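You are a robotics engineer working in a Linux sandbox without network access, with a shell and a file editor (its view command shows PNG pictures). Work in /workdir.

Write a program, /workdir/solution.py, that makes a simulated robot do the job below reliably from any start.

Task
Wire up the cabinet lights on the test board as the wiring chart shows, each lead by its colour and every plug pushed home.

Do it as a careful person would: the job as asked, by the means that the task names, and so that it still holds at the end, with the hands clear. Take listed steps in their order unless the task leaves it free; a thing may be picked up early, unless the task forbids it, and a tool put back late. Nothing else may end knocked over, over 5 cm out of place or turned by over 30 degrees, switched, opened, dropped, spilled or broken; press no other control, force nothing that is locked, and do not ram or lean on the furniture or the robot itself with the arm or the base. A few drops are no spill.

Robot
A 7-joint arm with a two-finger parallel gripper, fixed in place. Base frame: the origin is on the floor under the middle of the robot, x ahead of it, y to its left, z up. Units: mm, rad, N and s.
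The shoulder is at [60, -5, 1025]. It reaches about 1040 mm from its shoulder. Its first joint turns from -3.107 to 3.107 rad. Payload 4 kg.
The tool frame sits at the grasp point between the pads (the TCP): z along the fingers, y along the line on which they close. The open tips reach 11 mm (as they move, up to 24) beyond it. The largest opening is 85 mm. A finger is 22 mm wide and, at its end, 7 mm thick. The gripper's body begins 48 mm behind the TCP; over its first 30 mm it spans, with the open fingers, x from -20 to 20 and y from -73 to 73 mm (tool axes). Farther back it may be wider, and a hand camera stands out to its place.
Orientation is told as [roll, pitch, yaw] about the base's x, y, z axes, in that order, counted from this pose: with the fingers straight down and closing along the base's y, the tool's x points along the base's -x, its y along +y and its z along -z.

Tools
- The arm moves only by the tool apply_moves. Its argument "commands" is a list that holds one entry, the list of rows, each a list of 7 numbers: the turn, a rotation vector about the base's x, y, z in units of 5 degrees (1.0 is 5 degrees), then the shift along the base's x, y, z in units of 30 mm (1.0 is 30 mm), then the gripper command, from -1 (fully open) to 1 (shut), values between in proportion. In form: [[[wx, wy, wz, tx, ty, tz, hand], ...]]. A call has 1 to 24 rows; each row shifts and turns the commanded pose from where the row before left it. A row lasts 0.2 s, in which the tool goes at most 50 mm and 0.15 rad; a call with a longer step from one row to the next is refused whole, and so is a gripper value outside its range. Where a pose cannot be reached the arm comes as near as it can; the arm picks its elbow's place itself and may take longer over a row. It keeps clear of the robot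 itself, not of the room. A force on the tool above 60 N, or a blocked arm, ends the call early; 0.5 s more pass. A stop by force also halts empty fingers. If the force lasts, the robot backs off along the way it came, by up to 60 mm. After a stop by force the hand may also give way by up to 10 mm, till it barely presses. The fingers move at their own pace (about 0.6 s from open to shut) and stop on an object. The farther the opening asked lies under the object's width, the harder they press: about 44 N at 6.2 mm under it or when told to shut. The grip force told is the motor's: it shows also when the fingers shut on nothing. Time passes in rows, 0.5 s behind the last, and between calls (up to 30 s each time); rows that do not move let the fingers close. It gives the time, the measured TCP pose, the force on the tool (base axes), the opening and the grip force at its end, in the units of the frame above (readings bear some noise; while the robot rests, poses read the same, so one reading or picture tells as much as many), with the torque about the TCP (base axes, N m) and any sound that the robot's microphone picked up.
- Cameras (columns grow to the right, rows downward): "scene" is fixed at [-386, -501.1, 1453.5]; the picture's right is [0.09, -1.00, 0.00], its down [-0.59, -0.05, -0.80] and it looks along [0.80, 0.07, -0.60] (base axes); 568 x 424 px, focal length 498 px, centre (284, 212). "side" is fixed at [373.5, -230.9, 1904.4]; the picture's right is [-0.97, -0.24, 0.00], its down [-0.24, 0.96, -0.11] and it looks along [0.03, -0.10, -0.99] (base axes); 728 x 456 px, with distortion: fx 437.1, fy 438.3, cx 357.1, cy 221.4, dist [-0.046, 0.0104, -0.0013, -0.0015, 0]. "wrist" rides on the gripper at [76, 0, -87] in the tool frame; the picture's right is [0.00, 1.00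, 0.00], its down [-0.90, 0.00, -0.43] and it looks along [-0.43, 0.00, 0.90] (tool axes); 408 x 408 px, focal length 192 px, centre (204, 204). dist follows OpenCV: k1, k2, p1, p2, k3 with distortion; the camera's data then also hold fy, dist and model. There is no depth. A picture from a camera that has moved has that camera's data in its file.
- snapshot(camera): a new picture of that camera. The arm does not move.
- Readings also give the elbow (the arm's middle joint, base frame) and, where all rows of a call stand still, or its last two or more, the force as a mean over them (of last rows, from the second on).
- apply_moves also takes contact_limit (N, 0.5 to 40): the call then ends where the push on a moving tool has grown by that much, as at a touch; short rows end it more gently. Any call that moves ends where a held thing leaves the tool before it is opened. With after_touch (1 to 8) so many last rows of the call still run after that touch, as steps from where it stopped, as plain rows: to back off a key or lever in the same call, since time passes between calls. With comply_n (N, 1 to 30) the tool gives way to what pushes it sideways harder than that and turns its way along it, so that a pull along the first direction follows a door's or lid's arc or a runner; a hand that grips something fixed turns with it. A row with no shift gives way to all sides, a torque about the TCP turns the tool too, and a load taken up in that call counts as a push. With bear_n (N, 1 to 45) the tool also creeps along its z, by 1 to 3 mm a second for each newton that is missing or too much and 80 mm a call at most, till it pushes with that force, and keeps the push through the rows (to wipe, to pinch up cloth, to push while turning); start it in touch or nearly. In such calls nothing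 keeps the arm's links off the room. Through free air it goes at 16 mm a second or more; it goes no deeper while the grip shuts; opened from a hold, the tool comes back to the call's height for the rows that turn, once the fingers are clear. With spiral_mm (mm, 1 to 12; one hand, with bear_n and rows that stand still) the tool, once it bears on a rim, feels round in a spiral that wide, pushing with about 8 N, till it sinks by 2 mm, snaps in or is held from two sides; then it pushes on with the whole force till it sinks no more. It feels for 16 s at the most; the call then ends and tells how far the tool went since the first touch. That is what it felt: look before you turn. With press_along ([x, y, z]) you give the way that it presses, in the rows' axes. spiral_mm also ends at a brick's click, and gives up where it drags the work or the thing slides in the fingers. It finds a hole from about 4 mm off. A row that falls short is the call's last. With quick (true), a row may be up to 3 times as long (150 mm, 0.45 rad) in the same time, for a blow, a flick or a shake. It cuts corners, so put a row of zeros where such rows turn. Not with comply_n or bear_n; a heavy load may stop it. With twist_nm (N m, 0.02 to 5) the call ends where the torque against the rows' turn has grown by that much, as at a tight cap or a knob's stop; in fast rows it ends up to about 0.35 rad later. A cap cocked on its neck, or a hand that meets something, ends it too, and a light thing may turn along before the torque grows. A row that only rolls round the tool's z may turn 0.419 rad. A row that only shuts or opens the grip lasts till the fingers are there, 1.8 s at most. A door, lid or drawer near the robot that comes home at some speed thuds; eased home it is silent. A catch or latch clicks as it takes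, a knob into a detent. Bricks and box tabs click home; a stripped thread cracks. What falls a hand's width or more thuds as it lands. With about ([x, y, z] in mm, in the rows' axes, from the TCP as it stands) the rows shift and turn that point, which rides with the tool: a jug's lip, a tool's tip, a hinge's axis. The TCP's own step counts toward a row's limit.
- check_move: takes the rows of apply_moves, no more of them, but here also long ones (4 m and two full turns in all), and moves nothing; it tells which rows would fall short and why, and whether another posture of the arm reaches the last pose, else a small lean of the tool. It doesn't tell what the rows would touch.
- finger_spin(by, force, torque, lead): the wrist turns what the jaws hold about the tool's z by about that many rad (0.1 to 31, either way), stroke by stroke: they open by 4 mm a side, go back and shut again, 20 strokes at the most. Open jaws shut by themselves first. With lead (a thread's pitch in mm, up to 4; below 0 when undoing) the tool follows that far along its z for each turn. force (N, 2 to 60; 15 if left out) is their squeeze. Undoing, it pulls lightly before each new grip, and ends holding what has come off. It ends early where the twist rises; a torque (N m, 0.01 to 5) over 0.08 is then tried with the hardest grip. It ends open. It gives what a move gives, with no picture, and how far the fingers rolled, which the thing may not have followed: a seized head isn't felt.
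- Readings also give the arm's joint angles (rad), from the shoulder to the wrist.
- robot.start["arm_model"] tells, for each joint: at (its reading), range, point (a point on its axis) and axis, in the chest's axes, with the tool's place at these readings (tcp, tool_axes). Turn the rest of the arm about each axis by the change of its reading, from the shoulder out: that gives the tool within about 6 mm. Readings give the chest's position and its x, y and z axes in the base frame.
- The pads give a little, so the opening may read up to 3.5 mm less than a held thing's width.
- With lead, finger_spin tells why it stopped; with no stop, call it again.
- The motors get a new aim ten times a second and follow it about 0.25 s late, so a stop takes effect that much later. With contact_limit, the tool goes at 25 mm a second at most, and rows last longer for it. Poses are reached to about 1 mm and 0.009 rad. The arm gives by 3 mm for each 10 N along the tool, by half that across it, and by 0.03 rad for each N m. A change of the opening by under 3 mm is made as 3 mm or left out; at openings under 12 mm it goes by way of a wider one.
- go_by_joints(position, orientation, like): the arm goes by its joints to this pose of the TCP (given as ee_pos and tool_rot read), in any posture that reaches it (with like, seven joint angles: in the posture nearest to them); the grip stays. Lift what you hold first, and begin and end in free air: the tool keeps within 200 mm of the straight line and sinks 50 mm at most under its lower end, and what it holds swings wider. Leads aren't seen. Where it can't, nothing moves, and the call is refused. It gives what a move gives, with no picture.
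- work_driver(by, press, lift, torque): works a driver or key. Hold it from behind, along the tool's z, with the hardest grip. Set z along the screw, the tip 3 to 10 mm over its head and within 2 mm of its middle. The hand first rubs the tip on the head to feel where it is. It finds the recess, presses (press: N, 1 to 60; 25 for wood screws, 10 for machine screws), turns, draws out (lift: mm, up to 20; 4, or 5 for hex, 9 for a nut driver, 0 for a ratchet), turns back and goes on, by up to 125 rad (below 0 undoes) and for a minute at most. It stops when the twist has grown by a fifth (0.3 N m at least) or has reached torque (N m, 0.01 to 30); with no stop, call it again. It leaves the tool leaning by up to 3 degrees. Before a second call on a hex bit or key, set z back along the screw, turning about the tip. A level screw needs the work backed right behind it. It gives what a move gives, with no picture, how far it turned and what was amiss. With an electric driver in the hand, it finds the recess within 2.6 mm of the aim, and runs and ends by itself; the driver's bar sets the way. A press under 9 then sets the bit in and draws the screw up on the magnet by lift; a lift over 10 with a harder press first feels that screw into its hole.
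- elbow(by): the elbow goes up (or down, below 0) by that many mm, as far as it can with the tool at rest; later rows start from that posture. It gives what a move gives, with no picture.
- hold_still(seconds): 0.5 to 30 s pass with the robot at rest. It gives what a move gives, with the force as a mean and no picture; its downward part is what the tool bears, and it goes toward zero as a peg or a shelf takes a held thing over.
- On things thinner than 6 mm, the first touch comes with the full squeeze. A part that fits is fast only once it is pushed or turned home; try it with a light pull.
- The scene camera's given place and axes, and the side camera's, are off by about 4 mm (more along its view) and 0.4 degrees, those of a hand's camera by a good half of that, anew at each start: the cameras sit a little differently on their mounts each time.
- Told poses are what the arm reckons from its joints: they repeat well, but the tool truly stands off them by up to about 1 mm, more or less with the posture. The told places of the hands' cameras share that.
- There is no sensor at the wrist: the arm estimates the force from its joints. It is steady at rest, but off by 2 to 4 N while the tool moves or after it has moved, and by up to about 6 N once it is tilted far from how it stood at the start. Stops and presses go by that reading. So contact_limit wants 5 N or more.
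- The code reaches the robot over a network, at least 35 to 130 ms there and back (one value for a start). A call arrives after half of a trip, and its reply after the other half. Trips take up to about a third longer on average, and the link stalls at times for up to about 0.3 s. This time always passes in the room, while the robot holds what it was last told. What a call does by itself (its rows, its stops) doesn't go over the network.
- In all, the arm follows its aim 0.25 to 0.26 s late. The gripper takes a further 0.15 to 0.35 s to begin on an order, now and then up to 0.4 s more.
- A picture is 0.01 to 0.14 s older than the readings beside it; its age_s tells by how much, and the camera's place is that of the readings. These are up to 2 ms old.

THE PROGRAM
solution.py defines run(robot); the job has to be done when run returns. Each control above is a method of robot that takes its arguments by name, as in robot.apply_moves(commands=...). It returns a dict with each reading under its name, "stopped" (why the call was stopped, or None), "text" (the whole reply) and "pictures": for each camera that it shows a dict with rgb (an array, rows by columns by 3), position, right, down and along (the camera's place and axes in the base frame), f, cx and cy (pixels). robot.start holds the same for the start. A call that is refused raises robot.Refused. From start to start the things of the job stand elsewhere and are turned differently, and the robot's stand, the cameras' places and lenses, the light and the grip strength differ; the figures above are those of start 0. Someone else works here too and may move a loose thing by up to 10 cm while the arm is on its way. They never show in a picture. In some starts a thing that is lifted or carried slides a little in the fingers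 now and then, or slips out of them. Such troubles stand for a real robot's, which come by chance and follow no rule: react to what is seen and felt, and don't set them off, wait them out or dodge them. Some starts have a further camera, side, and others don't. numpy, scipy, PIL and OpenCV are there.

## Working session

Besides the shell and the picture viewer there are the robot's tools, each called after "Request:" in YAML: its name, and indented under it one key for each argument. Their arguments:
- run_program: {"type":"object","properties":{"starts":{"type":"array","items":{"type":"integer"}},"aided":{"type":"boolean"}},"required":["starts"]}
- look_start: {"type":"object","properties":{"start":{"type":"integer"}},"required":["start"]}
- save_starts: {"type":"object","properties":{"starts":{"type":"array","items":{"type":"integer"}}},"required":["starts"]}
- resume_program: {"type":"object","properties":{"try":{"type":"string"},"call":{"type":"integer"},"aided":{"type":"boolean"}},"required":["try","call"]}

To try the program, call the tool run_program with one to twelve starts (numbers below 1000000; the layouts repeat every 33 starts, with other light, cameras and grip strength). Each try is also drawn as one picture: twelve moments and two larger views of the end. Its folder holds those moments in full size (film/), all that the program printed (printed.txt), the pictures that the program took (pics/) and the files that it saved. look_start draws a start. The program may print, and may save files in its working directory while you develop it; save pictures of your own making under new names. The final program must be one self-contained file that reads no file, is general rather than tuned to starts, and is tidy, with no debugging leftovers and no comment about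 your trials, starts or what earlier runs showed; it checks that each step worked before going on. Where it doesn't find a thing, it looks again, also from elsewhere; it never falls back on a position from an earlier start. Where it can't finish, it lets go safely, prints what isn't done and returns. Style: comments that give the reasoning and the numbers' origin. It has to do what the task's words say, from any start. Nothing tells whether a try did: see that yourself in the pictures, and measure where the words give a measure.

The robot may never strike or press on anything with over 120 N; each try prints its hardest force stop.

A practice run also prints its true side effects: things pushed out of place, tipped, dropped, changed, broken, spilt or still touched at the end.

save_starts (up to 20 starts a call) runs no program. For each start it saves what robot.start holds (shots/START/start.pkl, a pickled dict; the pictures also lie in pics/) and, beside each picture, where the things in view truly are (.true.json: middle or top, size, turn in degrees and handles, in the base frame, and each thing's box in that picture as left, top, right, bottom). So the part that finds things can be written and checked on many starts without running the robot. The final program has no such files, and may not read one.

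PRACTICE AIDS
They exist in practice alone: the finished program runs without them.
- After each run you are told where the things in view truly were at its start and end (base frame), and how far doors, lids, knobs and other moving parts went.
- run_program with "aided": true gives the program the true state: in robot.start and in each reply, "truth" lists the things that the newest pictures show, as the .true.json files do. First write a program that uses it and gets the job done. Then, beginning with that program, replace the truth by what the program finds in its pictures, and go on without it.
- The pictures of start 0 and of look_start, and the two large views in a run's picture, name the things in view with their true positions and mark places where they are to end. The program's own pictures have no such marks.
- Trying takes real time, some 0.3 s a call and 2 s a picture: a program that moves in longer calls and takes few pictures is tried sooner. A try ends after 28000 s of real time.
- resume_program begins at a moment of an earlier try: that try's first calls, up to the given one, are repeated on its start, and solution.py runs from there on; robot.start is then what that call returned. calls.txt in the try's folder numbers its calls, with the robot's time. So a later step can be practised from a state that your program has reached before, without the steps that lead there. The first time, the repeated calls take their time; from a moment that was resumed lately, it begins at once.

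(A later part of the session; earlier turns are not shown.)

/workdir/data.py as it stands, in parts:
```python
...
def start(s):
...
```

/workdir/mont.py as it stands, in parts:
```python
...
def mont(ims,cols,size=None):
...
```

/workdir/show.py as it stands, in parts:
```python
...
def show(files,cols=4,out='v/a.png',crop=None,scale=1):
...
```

```bash
cd /workdir; ls; cat base.py; cat ex.py
```

```text
ba1.pkl
ba1.py
base.py
data.py
ex.py
geo.py
mont.py
pics
runs
shots
show.py
solution.py
start0
v
import math, time, pickle
import numpy as np, cv2
from scipy.spatial.transform import Rotation as Rot
R0=np.diag([-1.,1.,-1.])
def tool_R(rpy): return Rot.from_euler('xyz',rpy).as_matrix()@R0
def tool_rpy(R): return Rot.from_matrix(R@R0).as_euler('xyz')
def Rz(a): return Rot.from_rotvec([0,0,a]).as_matrix()
def Ry(a): return Rot.from_rotvec([0,a,0]).as_matrix()
def Rx(a): return Rot.from_rotvec([a,0,0]).as_matrix()
class Arm:
    def __init__(s,robot):
        s.r=robot; s.last=robot.start; s.grip=-1.; s.log=[]; s.cp=s.p; s.cR=s.R
    @property
    def p(s): return np.array(s.last['ee_pos'],float)
    @property
    def R(s): return tool_R(s.last['tool_rot'])
    def rows(s,p,R,step=40,turn=0.12,p0=None,Rs=None):
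        p0=s.cp if p0 is None else p0; Rs=s.cR if Rs is None else Rs
        d=np.asarray(p,float)-p0; w=Rot.from_matrix(R@Rs.T).as_rotvec()
        n=max(1,math.ceil(np.linalg.norm(d)/step),math.ceil(np.linalg.norm(w)/turn))
        return [list(w/n/math.radians(5))+list(d/n/30)+[s.grip] for _ in range(n)]
    def do(s,rows,**k):
        for i in range(0,len(rows),24):
            t=time.time()
            s.last=s.r.apply_moves(commands=[[[float(x) for x in r] for r in rows[i:i+24]]],**k)
            s.show(time.time()-t)
        return s.last
    def show(s,t=0):
        l=s.last
        print('t',l['clock'],'p',l['ee_pos'],l['tool_rot'],'F',l['contact_force'],'w',l['gripper_width'],l['finger_force'],'q',l['joint angles'],'stop',(l['stopped'] or '')[:60])
    def go(s,p,R=None,**k):
        R=s.cR if R is None else R
        st={a:k.pop(a) for a in ('step','turn') if a in k}
        s.do(s.rows(p,R,**st),**k)
        s.cp=np.array(p,float); s.cR=R
        if s.last['stopped'] or 'bear_n' in k or 'comply_n' in k: s.cp=s.p; s.cR=s.R
        return s.last
    def hand(s,w,n=4):
        s.grip=float(np.clip(1-2*w/85.,-1,1)); return s.do([[0]*6+[s.grip]]*n)
    def snap(s,name,cam='wrist'):
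        r=s.r.snapshot(camera=cam)
        pic=dict(r['pictures'][cam]); pic['ee_pos']=s.last['ee_pos']; pic['tool_rot']=s.last['tool_rot']; pic['truth']=r.get('truth'); pic['w']=s.last['gripper_width']
        pickle.dump(pic,open(name+'.pkl','wb'))
        return pic
class Kin:
    def __init__(s,start):
        m=start['arm_model']; s.at=np.array(m['at']); s.pt=np.array(m['point']); s.ax=np.array(m['axis']); s.tcp=np.array(m['tcp']); s.Rt=np.array(m['tool_axes']).T
        s.lim=np.array(m['range']); s.o=np.array(start['chest position'])
    def fk(s,q):
        R=np.eye(3); t=np.zeros(3)
        for i in range(7):
            Q=Rot.from_rotvec(s.ax[i]/np.linalg.norm(s.ax[i])*(q[i]-s.at[i])).as_matrix()
            t=t+R@(s.pt[i]-Q@s.pt[i]); R=R@Q
        return R@s.tcp+t+s.o, R@s.Rt
    def ik(s,p,R,q0,j3):
        from scipy.optimize import least_squares
        def f(q):
            a,b=s.fk(q); return np.r_[(a-p)/300,Rot.from_matrix(b@R.T).as_rotvec(),q[2]-j3]
        r=least_squares(f,q0); return r.x,r.cost
def flip(A,robot,az):
    K=Kin(robot.start); R=Rz(az)@R0
    p=np.array([60+400*math.cos(az),400*math.sin(az),1080])
    A.go(np.r_[A.p[:2],1080])
    q=np.array(A.last['joint angles'])
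    for sg in ([1,-1] if q[2]>0 else [-1,1]):
        like,c=K.ik(p,R,[-az+sg*.5,.5,sg*.9,1.6,sg*2.6,-1.3,0],sg*.9)
        try:
            A.last=robot.go_by_joints(position=list(map(float,p)),orientation=list(map(float,tool_rpy(R))),like=list(map(float,like))); A.show(); break
        except robot.Refused as e: print('refused',e)
    A.cp=A.p;A.cR=A.R
def plugs(pic,col): return [t for t in pic['truth'] if t['name']==col+' plug']
SOCK=dict(yellow=(146,64),blue=(236,26),red=(-81,-12),black=(-215,-119))
def run(robot):
    A=Arm(robot)
    P={}
    for t in robot.start['truth']:
        if 'plug' in t['name']: P.setdefault(t['name'].split()[0],[]).append(np.array(t['centre']))
    L=np.mean(P['black']+P['red'],0); Rr=np.mean(P['blue']+P['yellow'],0)
    u=(Rr-L)/np.linalg.norm(Rr-L); v=np.array([-u[1],u[0],0]); z=np.array([0,0,1.])
    C=(L+Rr)/2-72*v; C[2]=761
    B=lambda a,b,c: C+a*u+b*v+c*z
    Bi=lambda p: np.array([u,v,z])@(np.array(p)-C)
    az=math.atan2(v[1],v[0]); far_first=az<-0.3
    SH=np.array([60,0,1025.])
    flip(A,robot,az)
    k=0
    def S(n,cam='wrist'):
        nonlocal k
        k+=1; p=A.snap('%02d_%s'%(k,n),cam); print('snap',k,n); return p
    def lean(p,psi):
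        for th in np.radians(np.arange(0,46,1)):
            R=Rz(psi)@Ry(-th)@R0
            if np.linalg.norm(p+[0,0,50]-R[:,2]*329-SH)<716: return th
        return th
    for col in ('yellow','blue','red','black'):
        ps=sorted(P[col],key=lambda p:abs(Bi(p)[0])); st=[(ps[0],az),(ps[1],az)]
        socks=SOCK[col][::-1] if far_first else SOCK[col]
        for j in (0,1):
            p,psi=st[j]
            for it in range(2):
                th=lean(p,psi); R=Rz(psi)@Ry(-th)@R0; d=np.array([math.cos(psi),math.sin(psi),0])
                off=d*(9-23.5*math.sin(th)-11*math.cos(th))+z*(-6+1.5+23.5*math.cos(th)+11*math.sin(th))
                A.grip=1-2*28/85
                A.go(p+off+z*(70 if it==0 else 30),R); pic=S(col+'_over')
                t=min(plugs(pic,col),key=lambda t:np.linalg.norm(t['centre']-p)); p=np.array(t['centre']); psi=math.radians(t['yaw']+90)
                print('PLUG',col,j,Bi(p).round(),round(math.degrees(psi-az)),t['tilt'],'lean',round(math.degrees(th)))
            A.go(p+off,R,contact_limit=8); A.hand(0,5); S(col+'_shut')
            b=Bi(p); off=A.p-p; off=Rz(az-psi)@off; R=Rz(az)@Ry(-th)@R0
            A.go(A.cp+z*40)
            A.go(B(b[0],min(b[1],-20),46)+off,R,step=30); A.go(B(b[0]-np.sign(b[0])*30,-70,46)+off,R,step=30)
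            A.go(B(socks[j],-70,46)+off,R,step=30); A.go(B(socks[j],-52,20)+off,R,step=15); A.hand(0,1); pic=S(col+'_pre')
            A.go(B(socks[j],-18,20)+off,R,step=2,contact_limit=24); A.hand(0,1); A.cp=A.p; pic=S(col+'_in')
            A.hand(28,4); A.go(A.p+z*70-v*5); pic=S(col+'_up'); pic=S(col+'_up','scene')
            for t in plugs(pic,col):
                print('NOW',col,Bi(t['centre']).round(1),round(t['yaw']+90-math.degrees(az)),t['tilt'])
                if Bi(t['centre'])[2]<12: st[1]=(np.array(t['centre']),math.radians(t['yaw']+90))
    for x in (-150,150):
        A.go(B(x,0,170),Rz(az)@R0); S('end')
```

```bash
cd /workdir; cat geo.py; cat ba1.py; cat data.py; cat show.py; cat mont.py; ls runs; ls shots/0 shots/0/pics
```

```text
from base import *
from mont import mont
from scipy.optimize import least_squares
from scipy.ndimage import map_coordinates
V=[pickle.load(open('runs/005_start13/v%02d.pkl'%n,'rb')) for n in range(28)]
def cam(p,e):
    M=np.array([p['right'],p['down'],p['along']]).T
    return p['position']+M@e[:3], M@Rot.from_rotvec(e[3:6]).as_matrix()
def proj(p,X,e):
    c,M=cam(p,e); q=(np.atleast_2d(X)-c)@M
    return q[:,:2]/q[:,2:]*p['f']+[p['cx']-.5,p['cy']-.5]
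C=np.array([535.,5,761]); 
def B(a,b,c,C=C,yaw=-math.pi/2):
    u=np.array([math.cos(yaw),math.sin(yaw),0]); v=np.array([-u[1],u[0],0])
    return C+np.multiply.outer(a,u)+np.multiply.outer(b,v)+np.multiply.outer(c,[0,0,1.])
from geo import *
S=np.array([[u,-18,19.] for u in (-216,-120,-81,-13,26,64,147,236)])
def ortho(p,U,Vv,Z,e):
    X=B(U.ravel(),Vv.ravel(),Z.ravel()); px=proj(p,X,e).reshape(U.shape+(2,)).astype(np.float32)
    return cv2.remap(p['rgb'],px[...,0],px[...,1],cv2.INTER_CUBIC)
e=np.zeros(6)
g=np.arange(-6,6.01,.25); rr=np.hypot(*np.meshgrid(g,g))
Tdark=cv2.GaussianBlur((rr>3.3).astype(np.float32),(0,0),2); Tring=cv2.GaussianBlur(((rr>3.1)&(rr<4.1)).astype(np.float32),(0,0),2)
for it in range(3):
    obs=[]
    for i,p in enumerate(V):
        for k,s in enumerate(S):
            px=proj(p,B(*s),e)[0]
            if not(15<px[0]<393 and 15<px[1]<393): continue
            c,M=cam(p,e); d=B(*s)-c; d/=np.linalg.norm(d)
            if d[0]<0.3: continue
            w=11 if it==0 else 8
            a=np.arange(-w,w+.01,.25); U,Z=np.meshgrid(s[0]+a,s[2]+a)
            im=ortho(p,U,np.full_like(U,s[1]),Z,e).astype(np.float32).mean(2)
            r=cv2.matchTemplate(im,Tring if k in(1,2) else Tdark,cv2.TM_CCOEFF_NORMED)
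            _,m,_,(x,y)=cv2.minMaxLoc(r)
            if m<(0.7 if k in(1,2) else 0.88) or min(x,y)==0 or max(x,y)==r.shape[0]-1: continue
            x=x+.5*(r[y,x-1]-r[y,x+1])/(r[y,x-1]+r[y,x+1]-2*m); xi=int(round(x)); y=y+.5*(r[y-1,xi]-r[y+1,xi])/(r[y-1,xi]+r[y+1,xi]-2*r[y,xi])
            obs.append((i,k,proj(p,B(s[0]-w+6+x/4,s[1],s[2]-w+6+y/4),e)[0],m))
    def res(x):
        return np.concatenate([proj(V[i],B(*x[6+3*k:9+3*k]),x[:6])[0]-q for i,k,q,m in obs]+[x[:3]/2.3*.2,x[3:6]/.004*.2])
    r=least_squares(res,np.r_[e,S.ravel()],loss='soft_l1',f_scale=.3,x_scale='jac')
    e=r.x[:6]; S=r.x[6:].reshape(8,3)
    print(len(obs),e.round(4),np.sqrt(np.mean(res(r.x)**2)));print(S.round(2))
R=res(r.x)[:-6].reshape(-1,2)
for o,q in zip(obs,R): print(o[0],o[1],round(o[3],2),q.round(2),end=' | ')
pickle.dump((e,S,obs),open('ba1.pkl','wb'))
import pickle,json,glob,math,numpy as np,cv2
def start(s):
    st=pickle.load(open(f'shots/{s}/start.pkl','rb')); th={}
    for c in st['pictures']:
        for x in json.load(open(f'shots/{s}/pics/000_{c}.true.json'))['things']: th[(x['name'],tuple(x['centre']))]=x
    P={}
    for t in th.values():
        if 'plug' in t['name']: P.setdefault(t['name'].split()[0],[]).append(np.array(t['centre']))
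    L=np.mean(P['black']+P['red'],0); Rr=np.mean(P['blue']+P['yellow'],0)
    u=(Rr-L)/np.linalg.norm(Rr-L); v=np.array([-u[1],u[0],0]); C=(L+Rr)/2-72*v; C[2]=761
    return st,np.r_[C,math.atan2(u[1],u[0])],P
import sys,glob
from mont import *
def show(files,cols=4,out='v/a.png',crop=None,scale=1):
    ims=[]
    for f in files:
        p=pickle.load(open(f,'rb')); im=p['rgb'][...,::-1].copy()
        if crop and im.shape[1]==408: im=im[crop[1]:crop[3],crop[0]:crop[2]]
        if im.shape[1]>408: im=cv2.resize(im,None,fx=408/im.shape[1],fy=408/im.shape[1],interpolation=cv2.INTER_AREA)
        im=cv2.resize(im,None,fx=scale,fy=scale,interpolation=cv2.INTER_CUBIC)
        cv2.putText(im,f.split('/')[-1][:-4],(5,20),0,0.6,(0,255,255),2); ims.append(im)
    cv2.imwrite(out,mont(ims,cols))
import cv2,sys,numpy as np,pickle,json
def mont(ims,cols,size=None):
    if size: ims=[cv2.resize(i,size,interpolation=cv2.INTER_AREA) for i in ims]
    h=max(i.shape[0] for i in ims);w=max(i.shape[1] for i in ims)
    rows=(len(ims)+cols-1)//cols
    o=np.zeros((rows*h,cols*w,3),np.uint8)
    for k,i in enumerate(ims):
        o[k//cols*h:k//cols*h+i.shape[0],k%cols*w:k%cols*w+i.shape[1]]=i
    return o
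003_start13
004_start13
005_start13
006_start13
006_start14
006_start3
006_start4
007_start13
008_start13
009_start13
009_start18
shots/0:
pics
start.pkl

shots/0/pics:
000_scene.json
000_scene.png
000_scene.true.json
000_side.json
000_side.png
000_side.true.json
000_wrist.json
000_wrist.png
000_wrist.true.json
```

```bash
cd /workdir; python -c "
from show import *
show(sorted(glob.glob('runs/009_start18/*.pkl'))[:24],6,'v/a.png',scale=0.75)
show(sorted(glob.glob('runs/005_start13/v*.pkl'))[:28],7,'v/b.png',scale=0.65)
"
```

```text
(no output)
```

View /workdir/v/a.png

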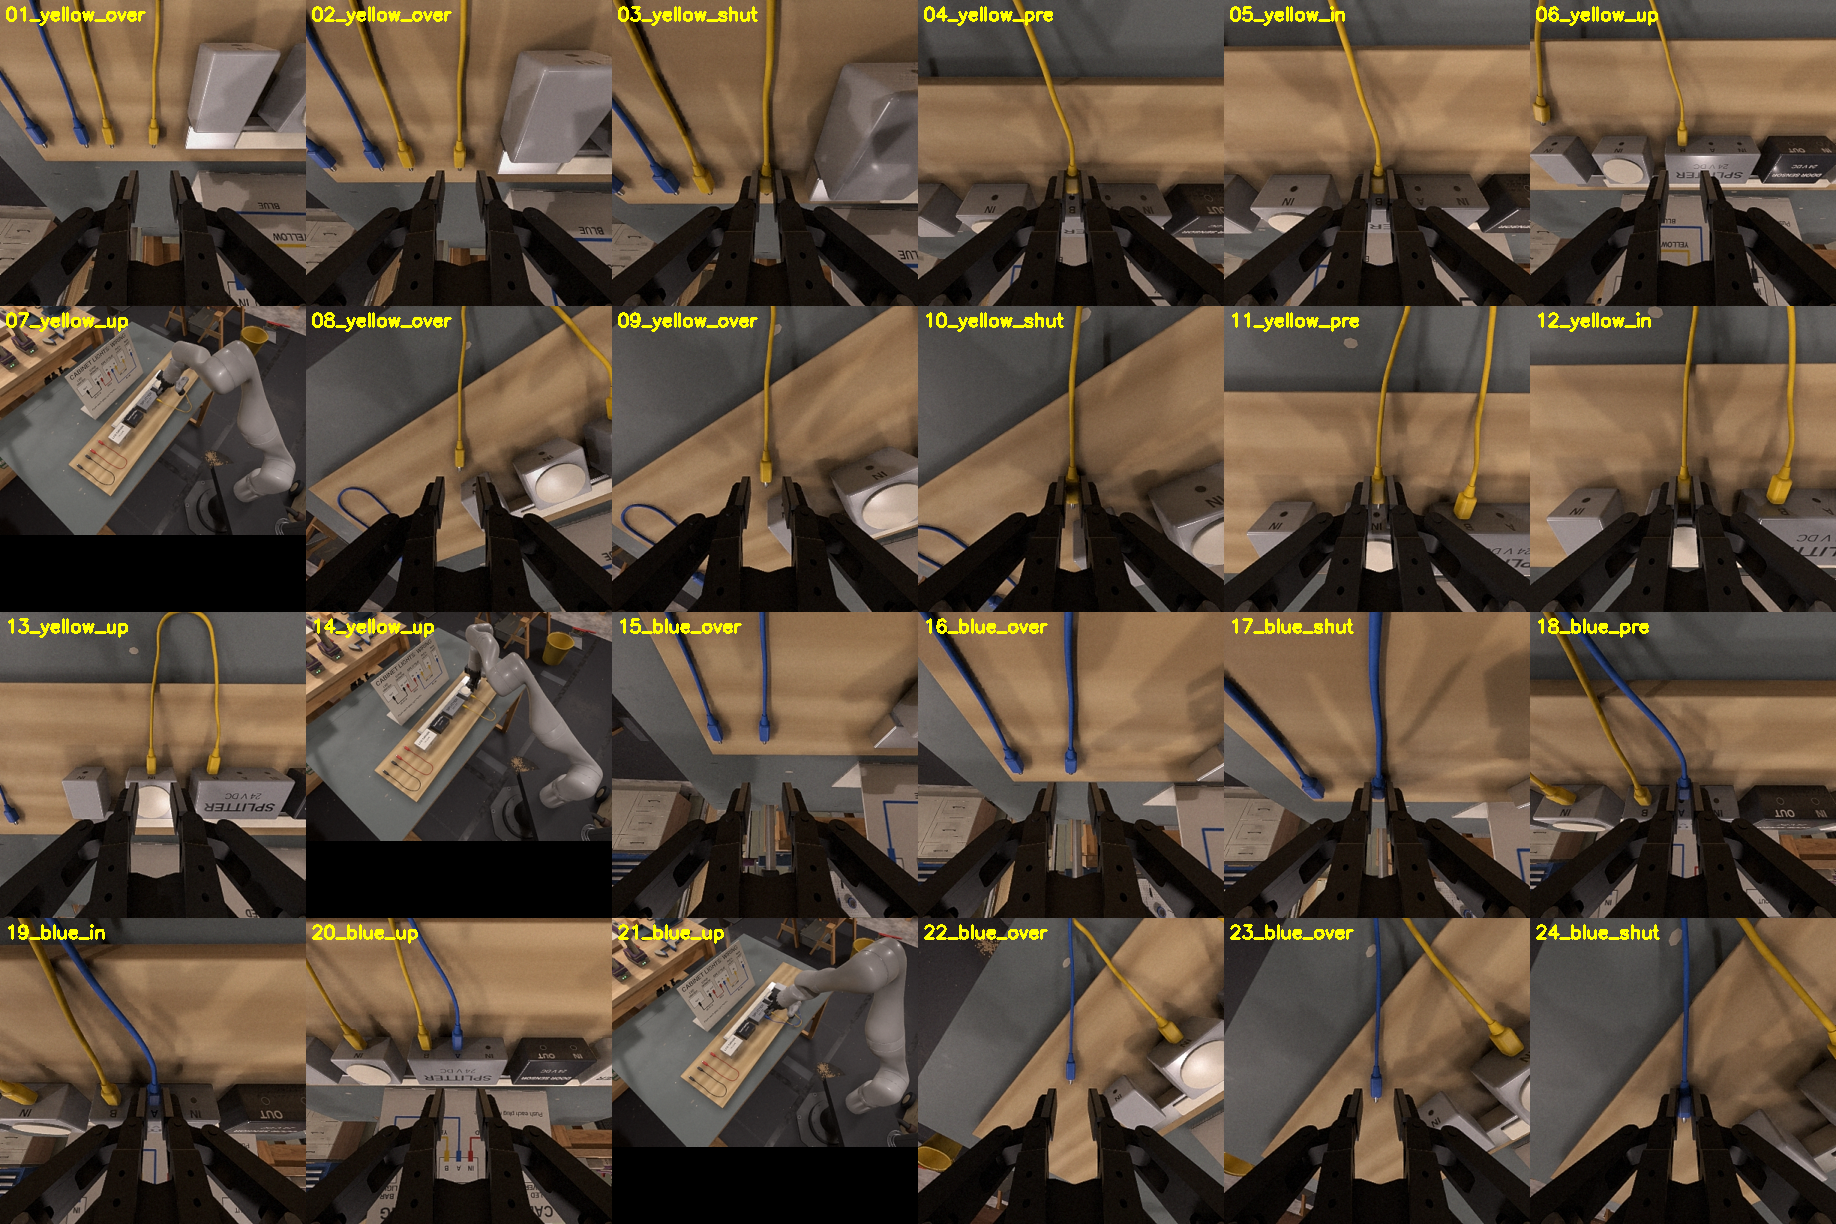

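View /workdir/v/b.png

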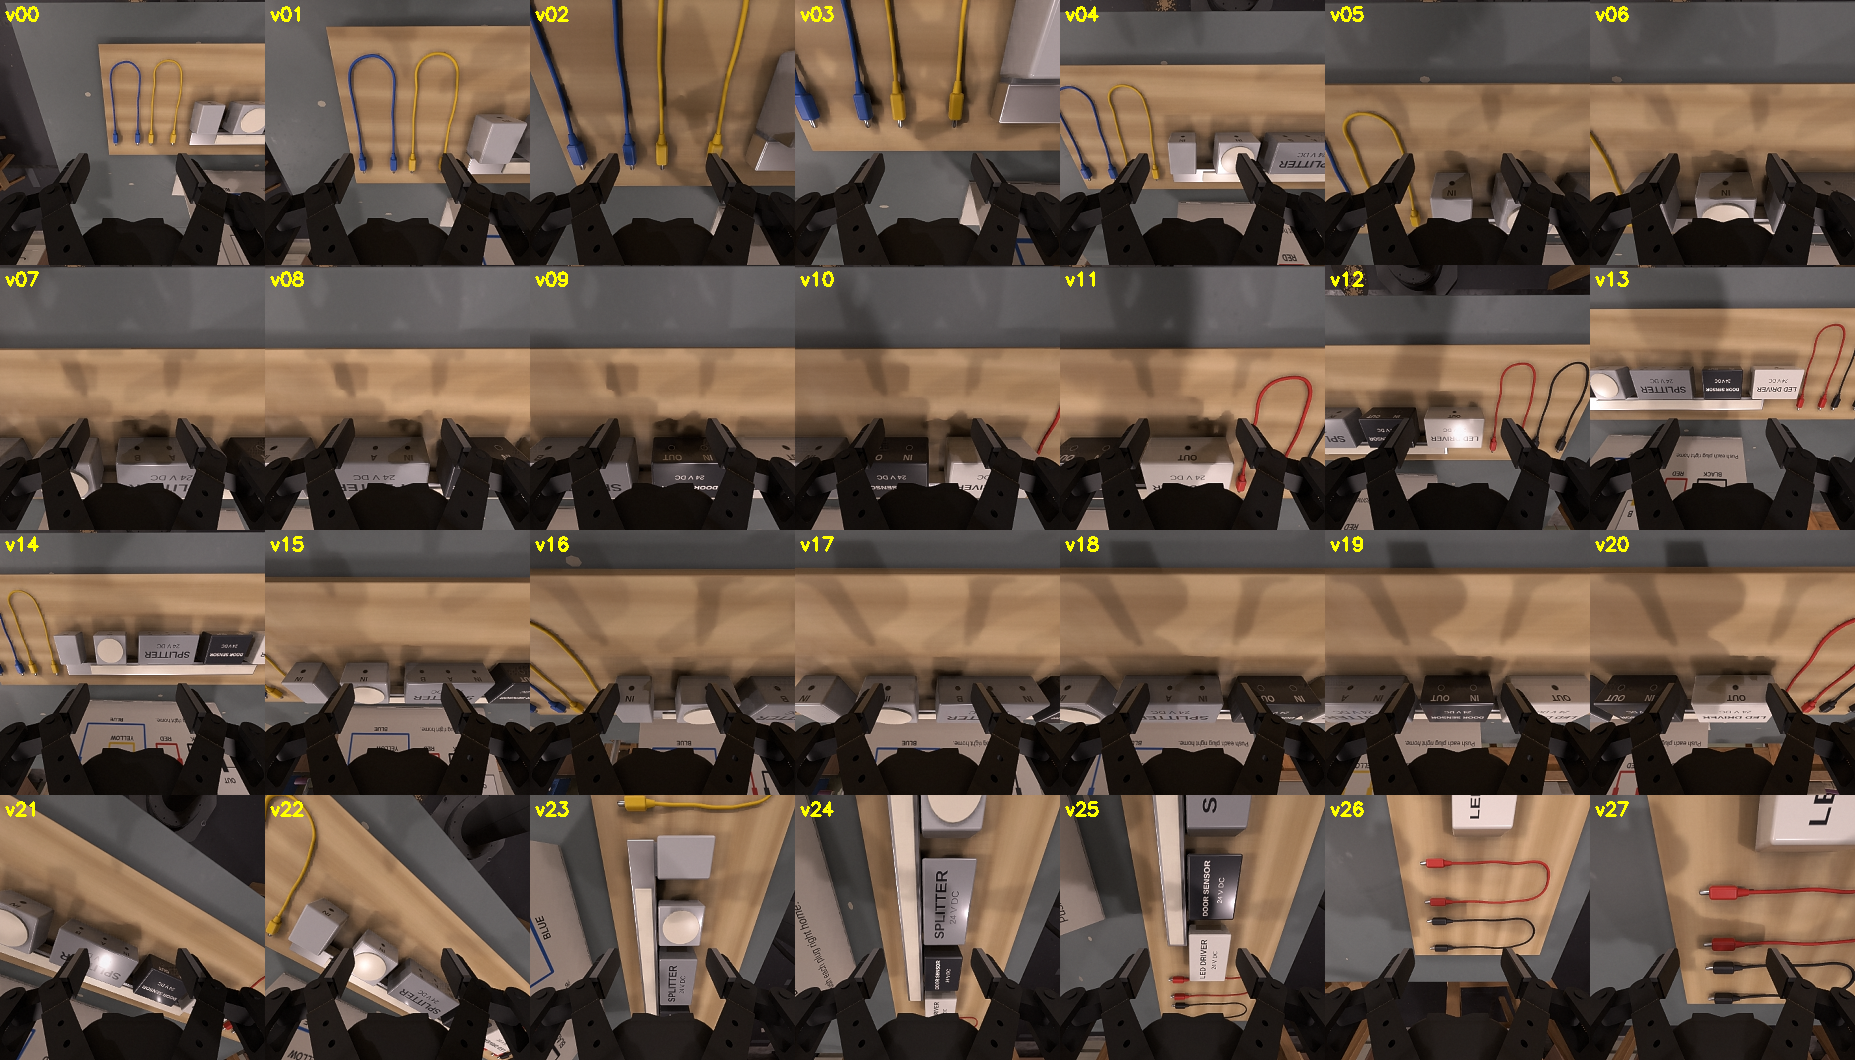

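View /workdir/start0/pics/000_scene.png

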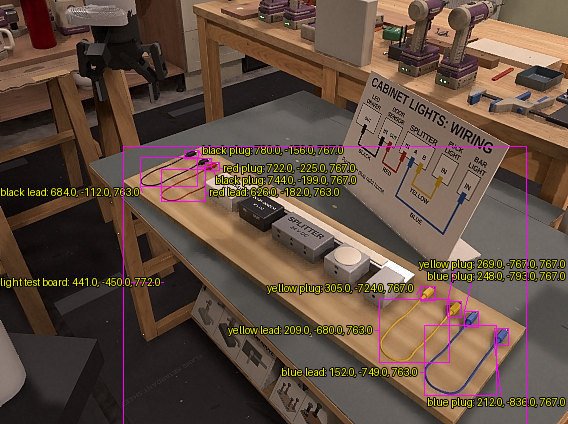

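```bash
cd /workdir; python -c "
from data import *
import pprint
st,b,P=start(0)
print(st.keys()); pprint.pprint(st['arm_model'],width=200); print({k:(v if k!='rgb' else v.shape) for k,v in st['pictures']['side'].items()}); print({k:(v if k!='rgb' else v.shape) for k,v in st['pictures']['wrist'].items()})
for s in range(33):
    st,b,P=start(s); print(s,b[:2].round(),round(math.degrees(b[3])),st['chest position'],st['ee_pos'],list(st['pictures']),np.round(st['arm_model']['point'][1]))
"
```

```text
dict_keys(['stopped', 'text', 'clock', 'ee_pos', 'tool_rot', 'contact_force', 'ft_torque', 'gripper_width', 'finger_force', 'joint angles', 'elbow', 'chest position', 'chest axes', 'pictures', 'arm_model'])
{'at': [0.07784, 0.22096, 0.63809, 1.50046, -0.13247, 1.46241, -2.57925],
 'axis': [[0.0, 0.0, 1.0], [-0.0777, 0.997, 0.0], [-0.2184, -0.017, -0.9757], [0.517, 0.846, -0.1305], [-0.841, 0.5304, 0.107], [0.5336, 0.8458, 0.0008], [-0.0015, 0.0, 1.0]],
 'point': [[60.0, 0.0, -128.4], [60.4, -5.4, 0.0], [106.9, -8.1, 205.3], [156.1, 0.8, 409.7], [334.7, -104.3, 386.6], [423.9, -160.4, 375.2], [424.2, -160.2, 207.8]],
 'range': [[-3.05433, 3.05433], [-2.19911, 2.19911], [-3.05433, 3.05433], [0.03491, 2.53073], [-3.05433, 3.05433], [-2.04204, 2.04204], [-3.05433, 3.05433]],
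 'slides': [False, False, False, False, False, False, False],
 'tcp': [424.4, -160.2, 65.7],
 'tool_axes': [[-1.0, 0.0005, -0.0015], [0.0005, 1.0, 0.0], [0.0015, 0.0, -1.0]]}
{'position': array([ 373.5, -230.9, 1904.4]), 'right': array([-0.9702, -0.2422,  0.    ]), 'down': array([-0.2408,  0.9645, -0.1082]), 'along': array([ 0.0262, -0.105 , -0.9941]), 'f': 437.1, 'cx': 357.1, 'cy': 221.4, 'fy': 438.3, 'dist': array([-0.046 ,  0.0104, -0.0013, -0.0015,  0.    ]), 'model': 'radial', 'age_s': 0.05, 'rgb': (456, 728, 3)}
{'position': array([ 348.8, -160.1, 1177.5]), 'right': array([ 4.e-04,  1.e+00, -3.e-04]), 'down': array([ 9.024e-01, -3.000e-04,  4.310e-01]), 'along': array([ 4.310e-01, -4.000e-04, -9.024e-01]), 'f': 192.5, 'cx': 204.0, 'cy': 204.0, 'age_s': 0.014, 'rgb': (408, 408, 3)}
0 [ 440. -450.] -130 [-0.1, -0.1, 1024.7] [424.4, -160.1, 1090.5] ['scene', 'wrist', 'side'] [60. -5.  0.]
1 [ 424. -439.] -139 [-0.1, -0.0, 1024.8] [52.4, -372.5, 1086.2] ['scene', 'wrist', 'side'] [55.  0.  0.]
2 [ 390. -373.] -129 [0.0, 0.1, 1024.8] [525.8, -137.9, 1020.0] ['scene', 'wrist', 'side'] [61. -5.  0.]
3 [361. 375.] -42 [0.1, 0.1, 1025.0] [335.1, 313.9, 1050.2] ['scene', 'wrist', 'side'] [64. -4.  0.]
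4 [ 412. -372.] -139 [-0.1, 0.1, 1024.8] [160.9, -446.4, 994.5] ['scene', 'wrist', 'side'] [55. -1.  0.]
5 [477.  14.] -92 [0.0, 0.0, 1024.8] [434.4, 118.8, 1045.7] ['scene', 'wrist', 'side'] [58. -5.  0.]
6 [ 540. -174.] -85 [0.0, -0.2, 1024.9] [245.0, -389.0, 1096.3] ['scene', 'wrist', 'side'] [56. -4.  0.]
7 [ 493. -367.] -135 [-0.0, -0.1, 1025.1] [163.7, -430.0, 1012.2] ['scene', 'wrist', 'side'] [55. -1.  0.]
8 [ 372. -499.] -139 [-0.0, 0.0, 1024.8] [289.5, -357.3, 1060.1] ['scene', 'wrist', 'side'] [56. -3.  0.]
9 [489. -26.] -90 [-0.0, 0.2, 1024.6] [488.3, 140.9, 1015.1] ['scene', 'wrist', 'side'] [59. -5.  0.]
10 [ 322. -332.] -138 [0.1, 0.0, 1024.8] [205.2, -395.5, 1044.1] ['scene', 'wrist', 'side'] [55. -2.  0.]
11 [ 421. -453.] -137 [0.1, -0.1, 1024.9] [220.6, -403.2, 1080.1] ['scene', 'wrist', 'side'] [55. -2.  0.]
12 [318. 417.] -48 [0.1, 0.1, 1024.8] [242.7, 390.8, 1079.4] ['scene', 'wrist', 'side'] [65. -3.  0.]
13 [535.   5.] -90 [-0.1, 0.1, 1024.9] [493.8, -226.5, 1010.7] ['scene', 'wrist', 'side'] [60. -5.  0.]
14 [ 420. -455.] -127 [0.1, 0.1, 1024.8] [439.2, -10.2, 1063.1] ['scene', 'wrist', 'side'] [65.  3.  0.]
15 [ 403. -454.] -136 [0.0, 0.1, 1024.9] [17.3, -462.6, 1012.1] ['scene', 'wrist', 'side'] [55.  0.  0.]
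16 [ 383. -455.] -140 [0.1, -0.1, 1024.9] [72.7, -453.6, 1055.0] ['scene', 'wrist', 'side'] [55. -1.  0.]
17 [ 436. -403.] -139 [-0.1, 0.0, 1024.9] [65.4, -454.4, 1027.2] ['scene', 'wrist', 'side'] [55. -0.  0.]
18 [ 440. -484.] -131 [0.0, -0.0, 1024.8] [136.7, -466.3, 1028.5] ['scene', 'wrist', 'side'] [55. -1.  0.]
19 [ 437. -427.] -133 [0.1, 0.0, 1024.6] [179.6, -423.2, 1082.5] ['scene', 'wrist', 'side'] [55. -3.  0.]
20 [ 373. -382.] -133 [-0.1, 0.0, 1024.9] [457.1, -52.4, 1085.9] ['scene', 'wrist', 'side'] [65.  3.  0.]
21 [ 358. -364.] -141 [0.2, 0.2, 1024.9] [40.8, -457.3, 1018.0] ['scene', 'wrist', 'side'] [55.  0.  0.]
22 [ 322. -474.] -140 [-0.1, 0.0, 1024.7] [116.4, -443.8, 1057.1] ['scene', 'wrist', 'side'] [55. -1.  0.]
23 [ 466. -170.] -91 [-0.2, 0.1, 1024.9] [453.5, 77.2, 1041.7] ['scene', 'wrist', 'side'] [57. -4.  0.]
24 [ 324. -437.] -134 [0.0, -0.1, 1024.8] [511.3, -184.3, 1025.2] ['scene', 'wrist', 'side'] [60. -5.  0.]
25 [ 332. -451.] -139 [-0.0, 0.1, 1024.8] [251.2, -385.3, 1061.1] ['scene', 'wrist', 'side'] [55. -2.  0.]
26 [ 453. -425.] -135 [0.1, -0.0, 1024.6] [506.6, 20.1, 1065.5] ['scene', 'wrist', 'side'] [57. -4.  0.]
27 [ 429. -333.] -139 [0.2, -0.1, 1024.8] [531.6, -43.8, 1023.1] ['scene', 'wrist', 'side'] [62. -5.  0.]
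28 [ 360. -464.] -136 [-0.0, 0.0, 1024.8] [245.0, -389.2, 1058.9] ['scene', 'wrist', 'side'] [55. -2.  0.]
29 [ 419. -500.] -133 [0.1, -0.1, 1024.8] [-38.5, -375.0, 1081.9] ['scene', 'wrist', 'side'] [55.  1.  0.]
30 [ 382. -294.] -138 [-0.0, 0.0, 1024.8] [479.2, -256.6, 1038.4] ['scene', 'wrist', 'side'] [59. -5.  0.]
31 [ 483. -455.] -128 [0.1, 0.1, 1024.9] [337.4, -339.9, 1047.7] ['scene', 'wrist', 'side'] [56. -3.  0.]
32 [ 440. -436.] -135 [-0.0, -0.1, 1024.8] [324.9, -325.2, 1094.7] ['scene', 'wrist', 'side'] [56. -4.  0.]
```

```bash
cd /workdir; python -c "
from data import *
from mont import mont
ims=[]
for s in range(33):
    st,b,P=start(s); im=st['pictures']['scene']['rgb'][...,::-1].copy(); cv2.putText(im,str(s),(5,40),0,1.5,(0,255,255),3); ims.append(im)
cv2.imwrite('v/a.png',mont(ims,7,(270,202)))
"
```

```text
(no output)
```

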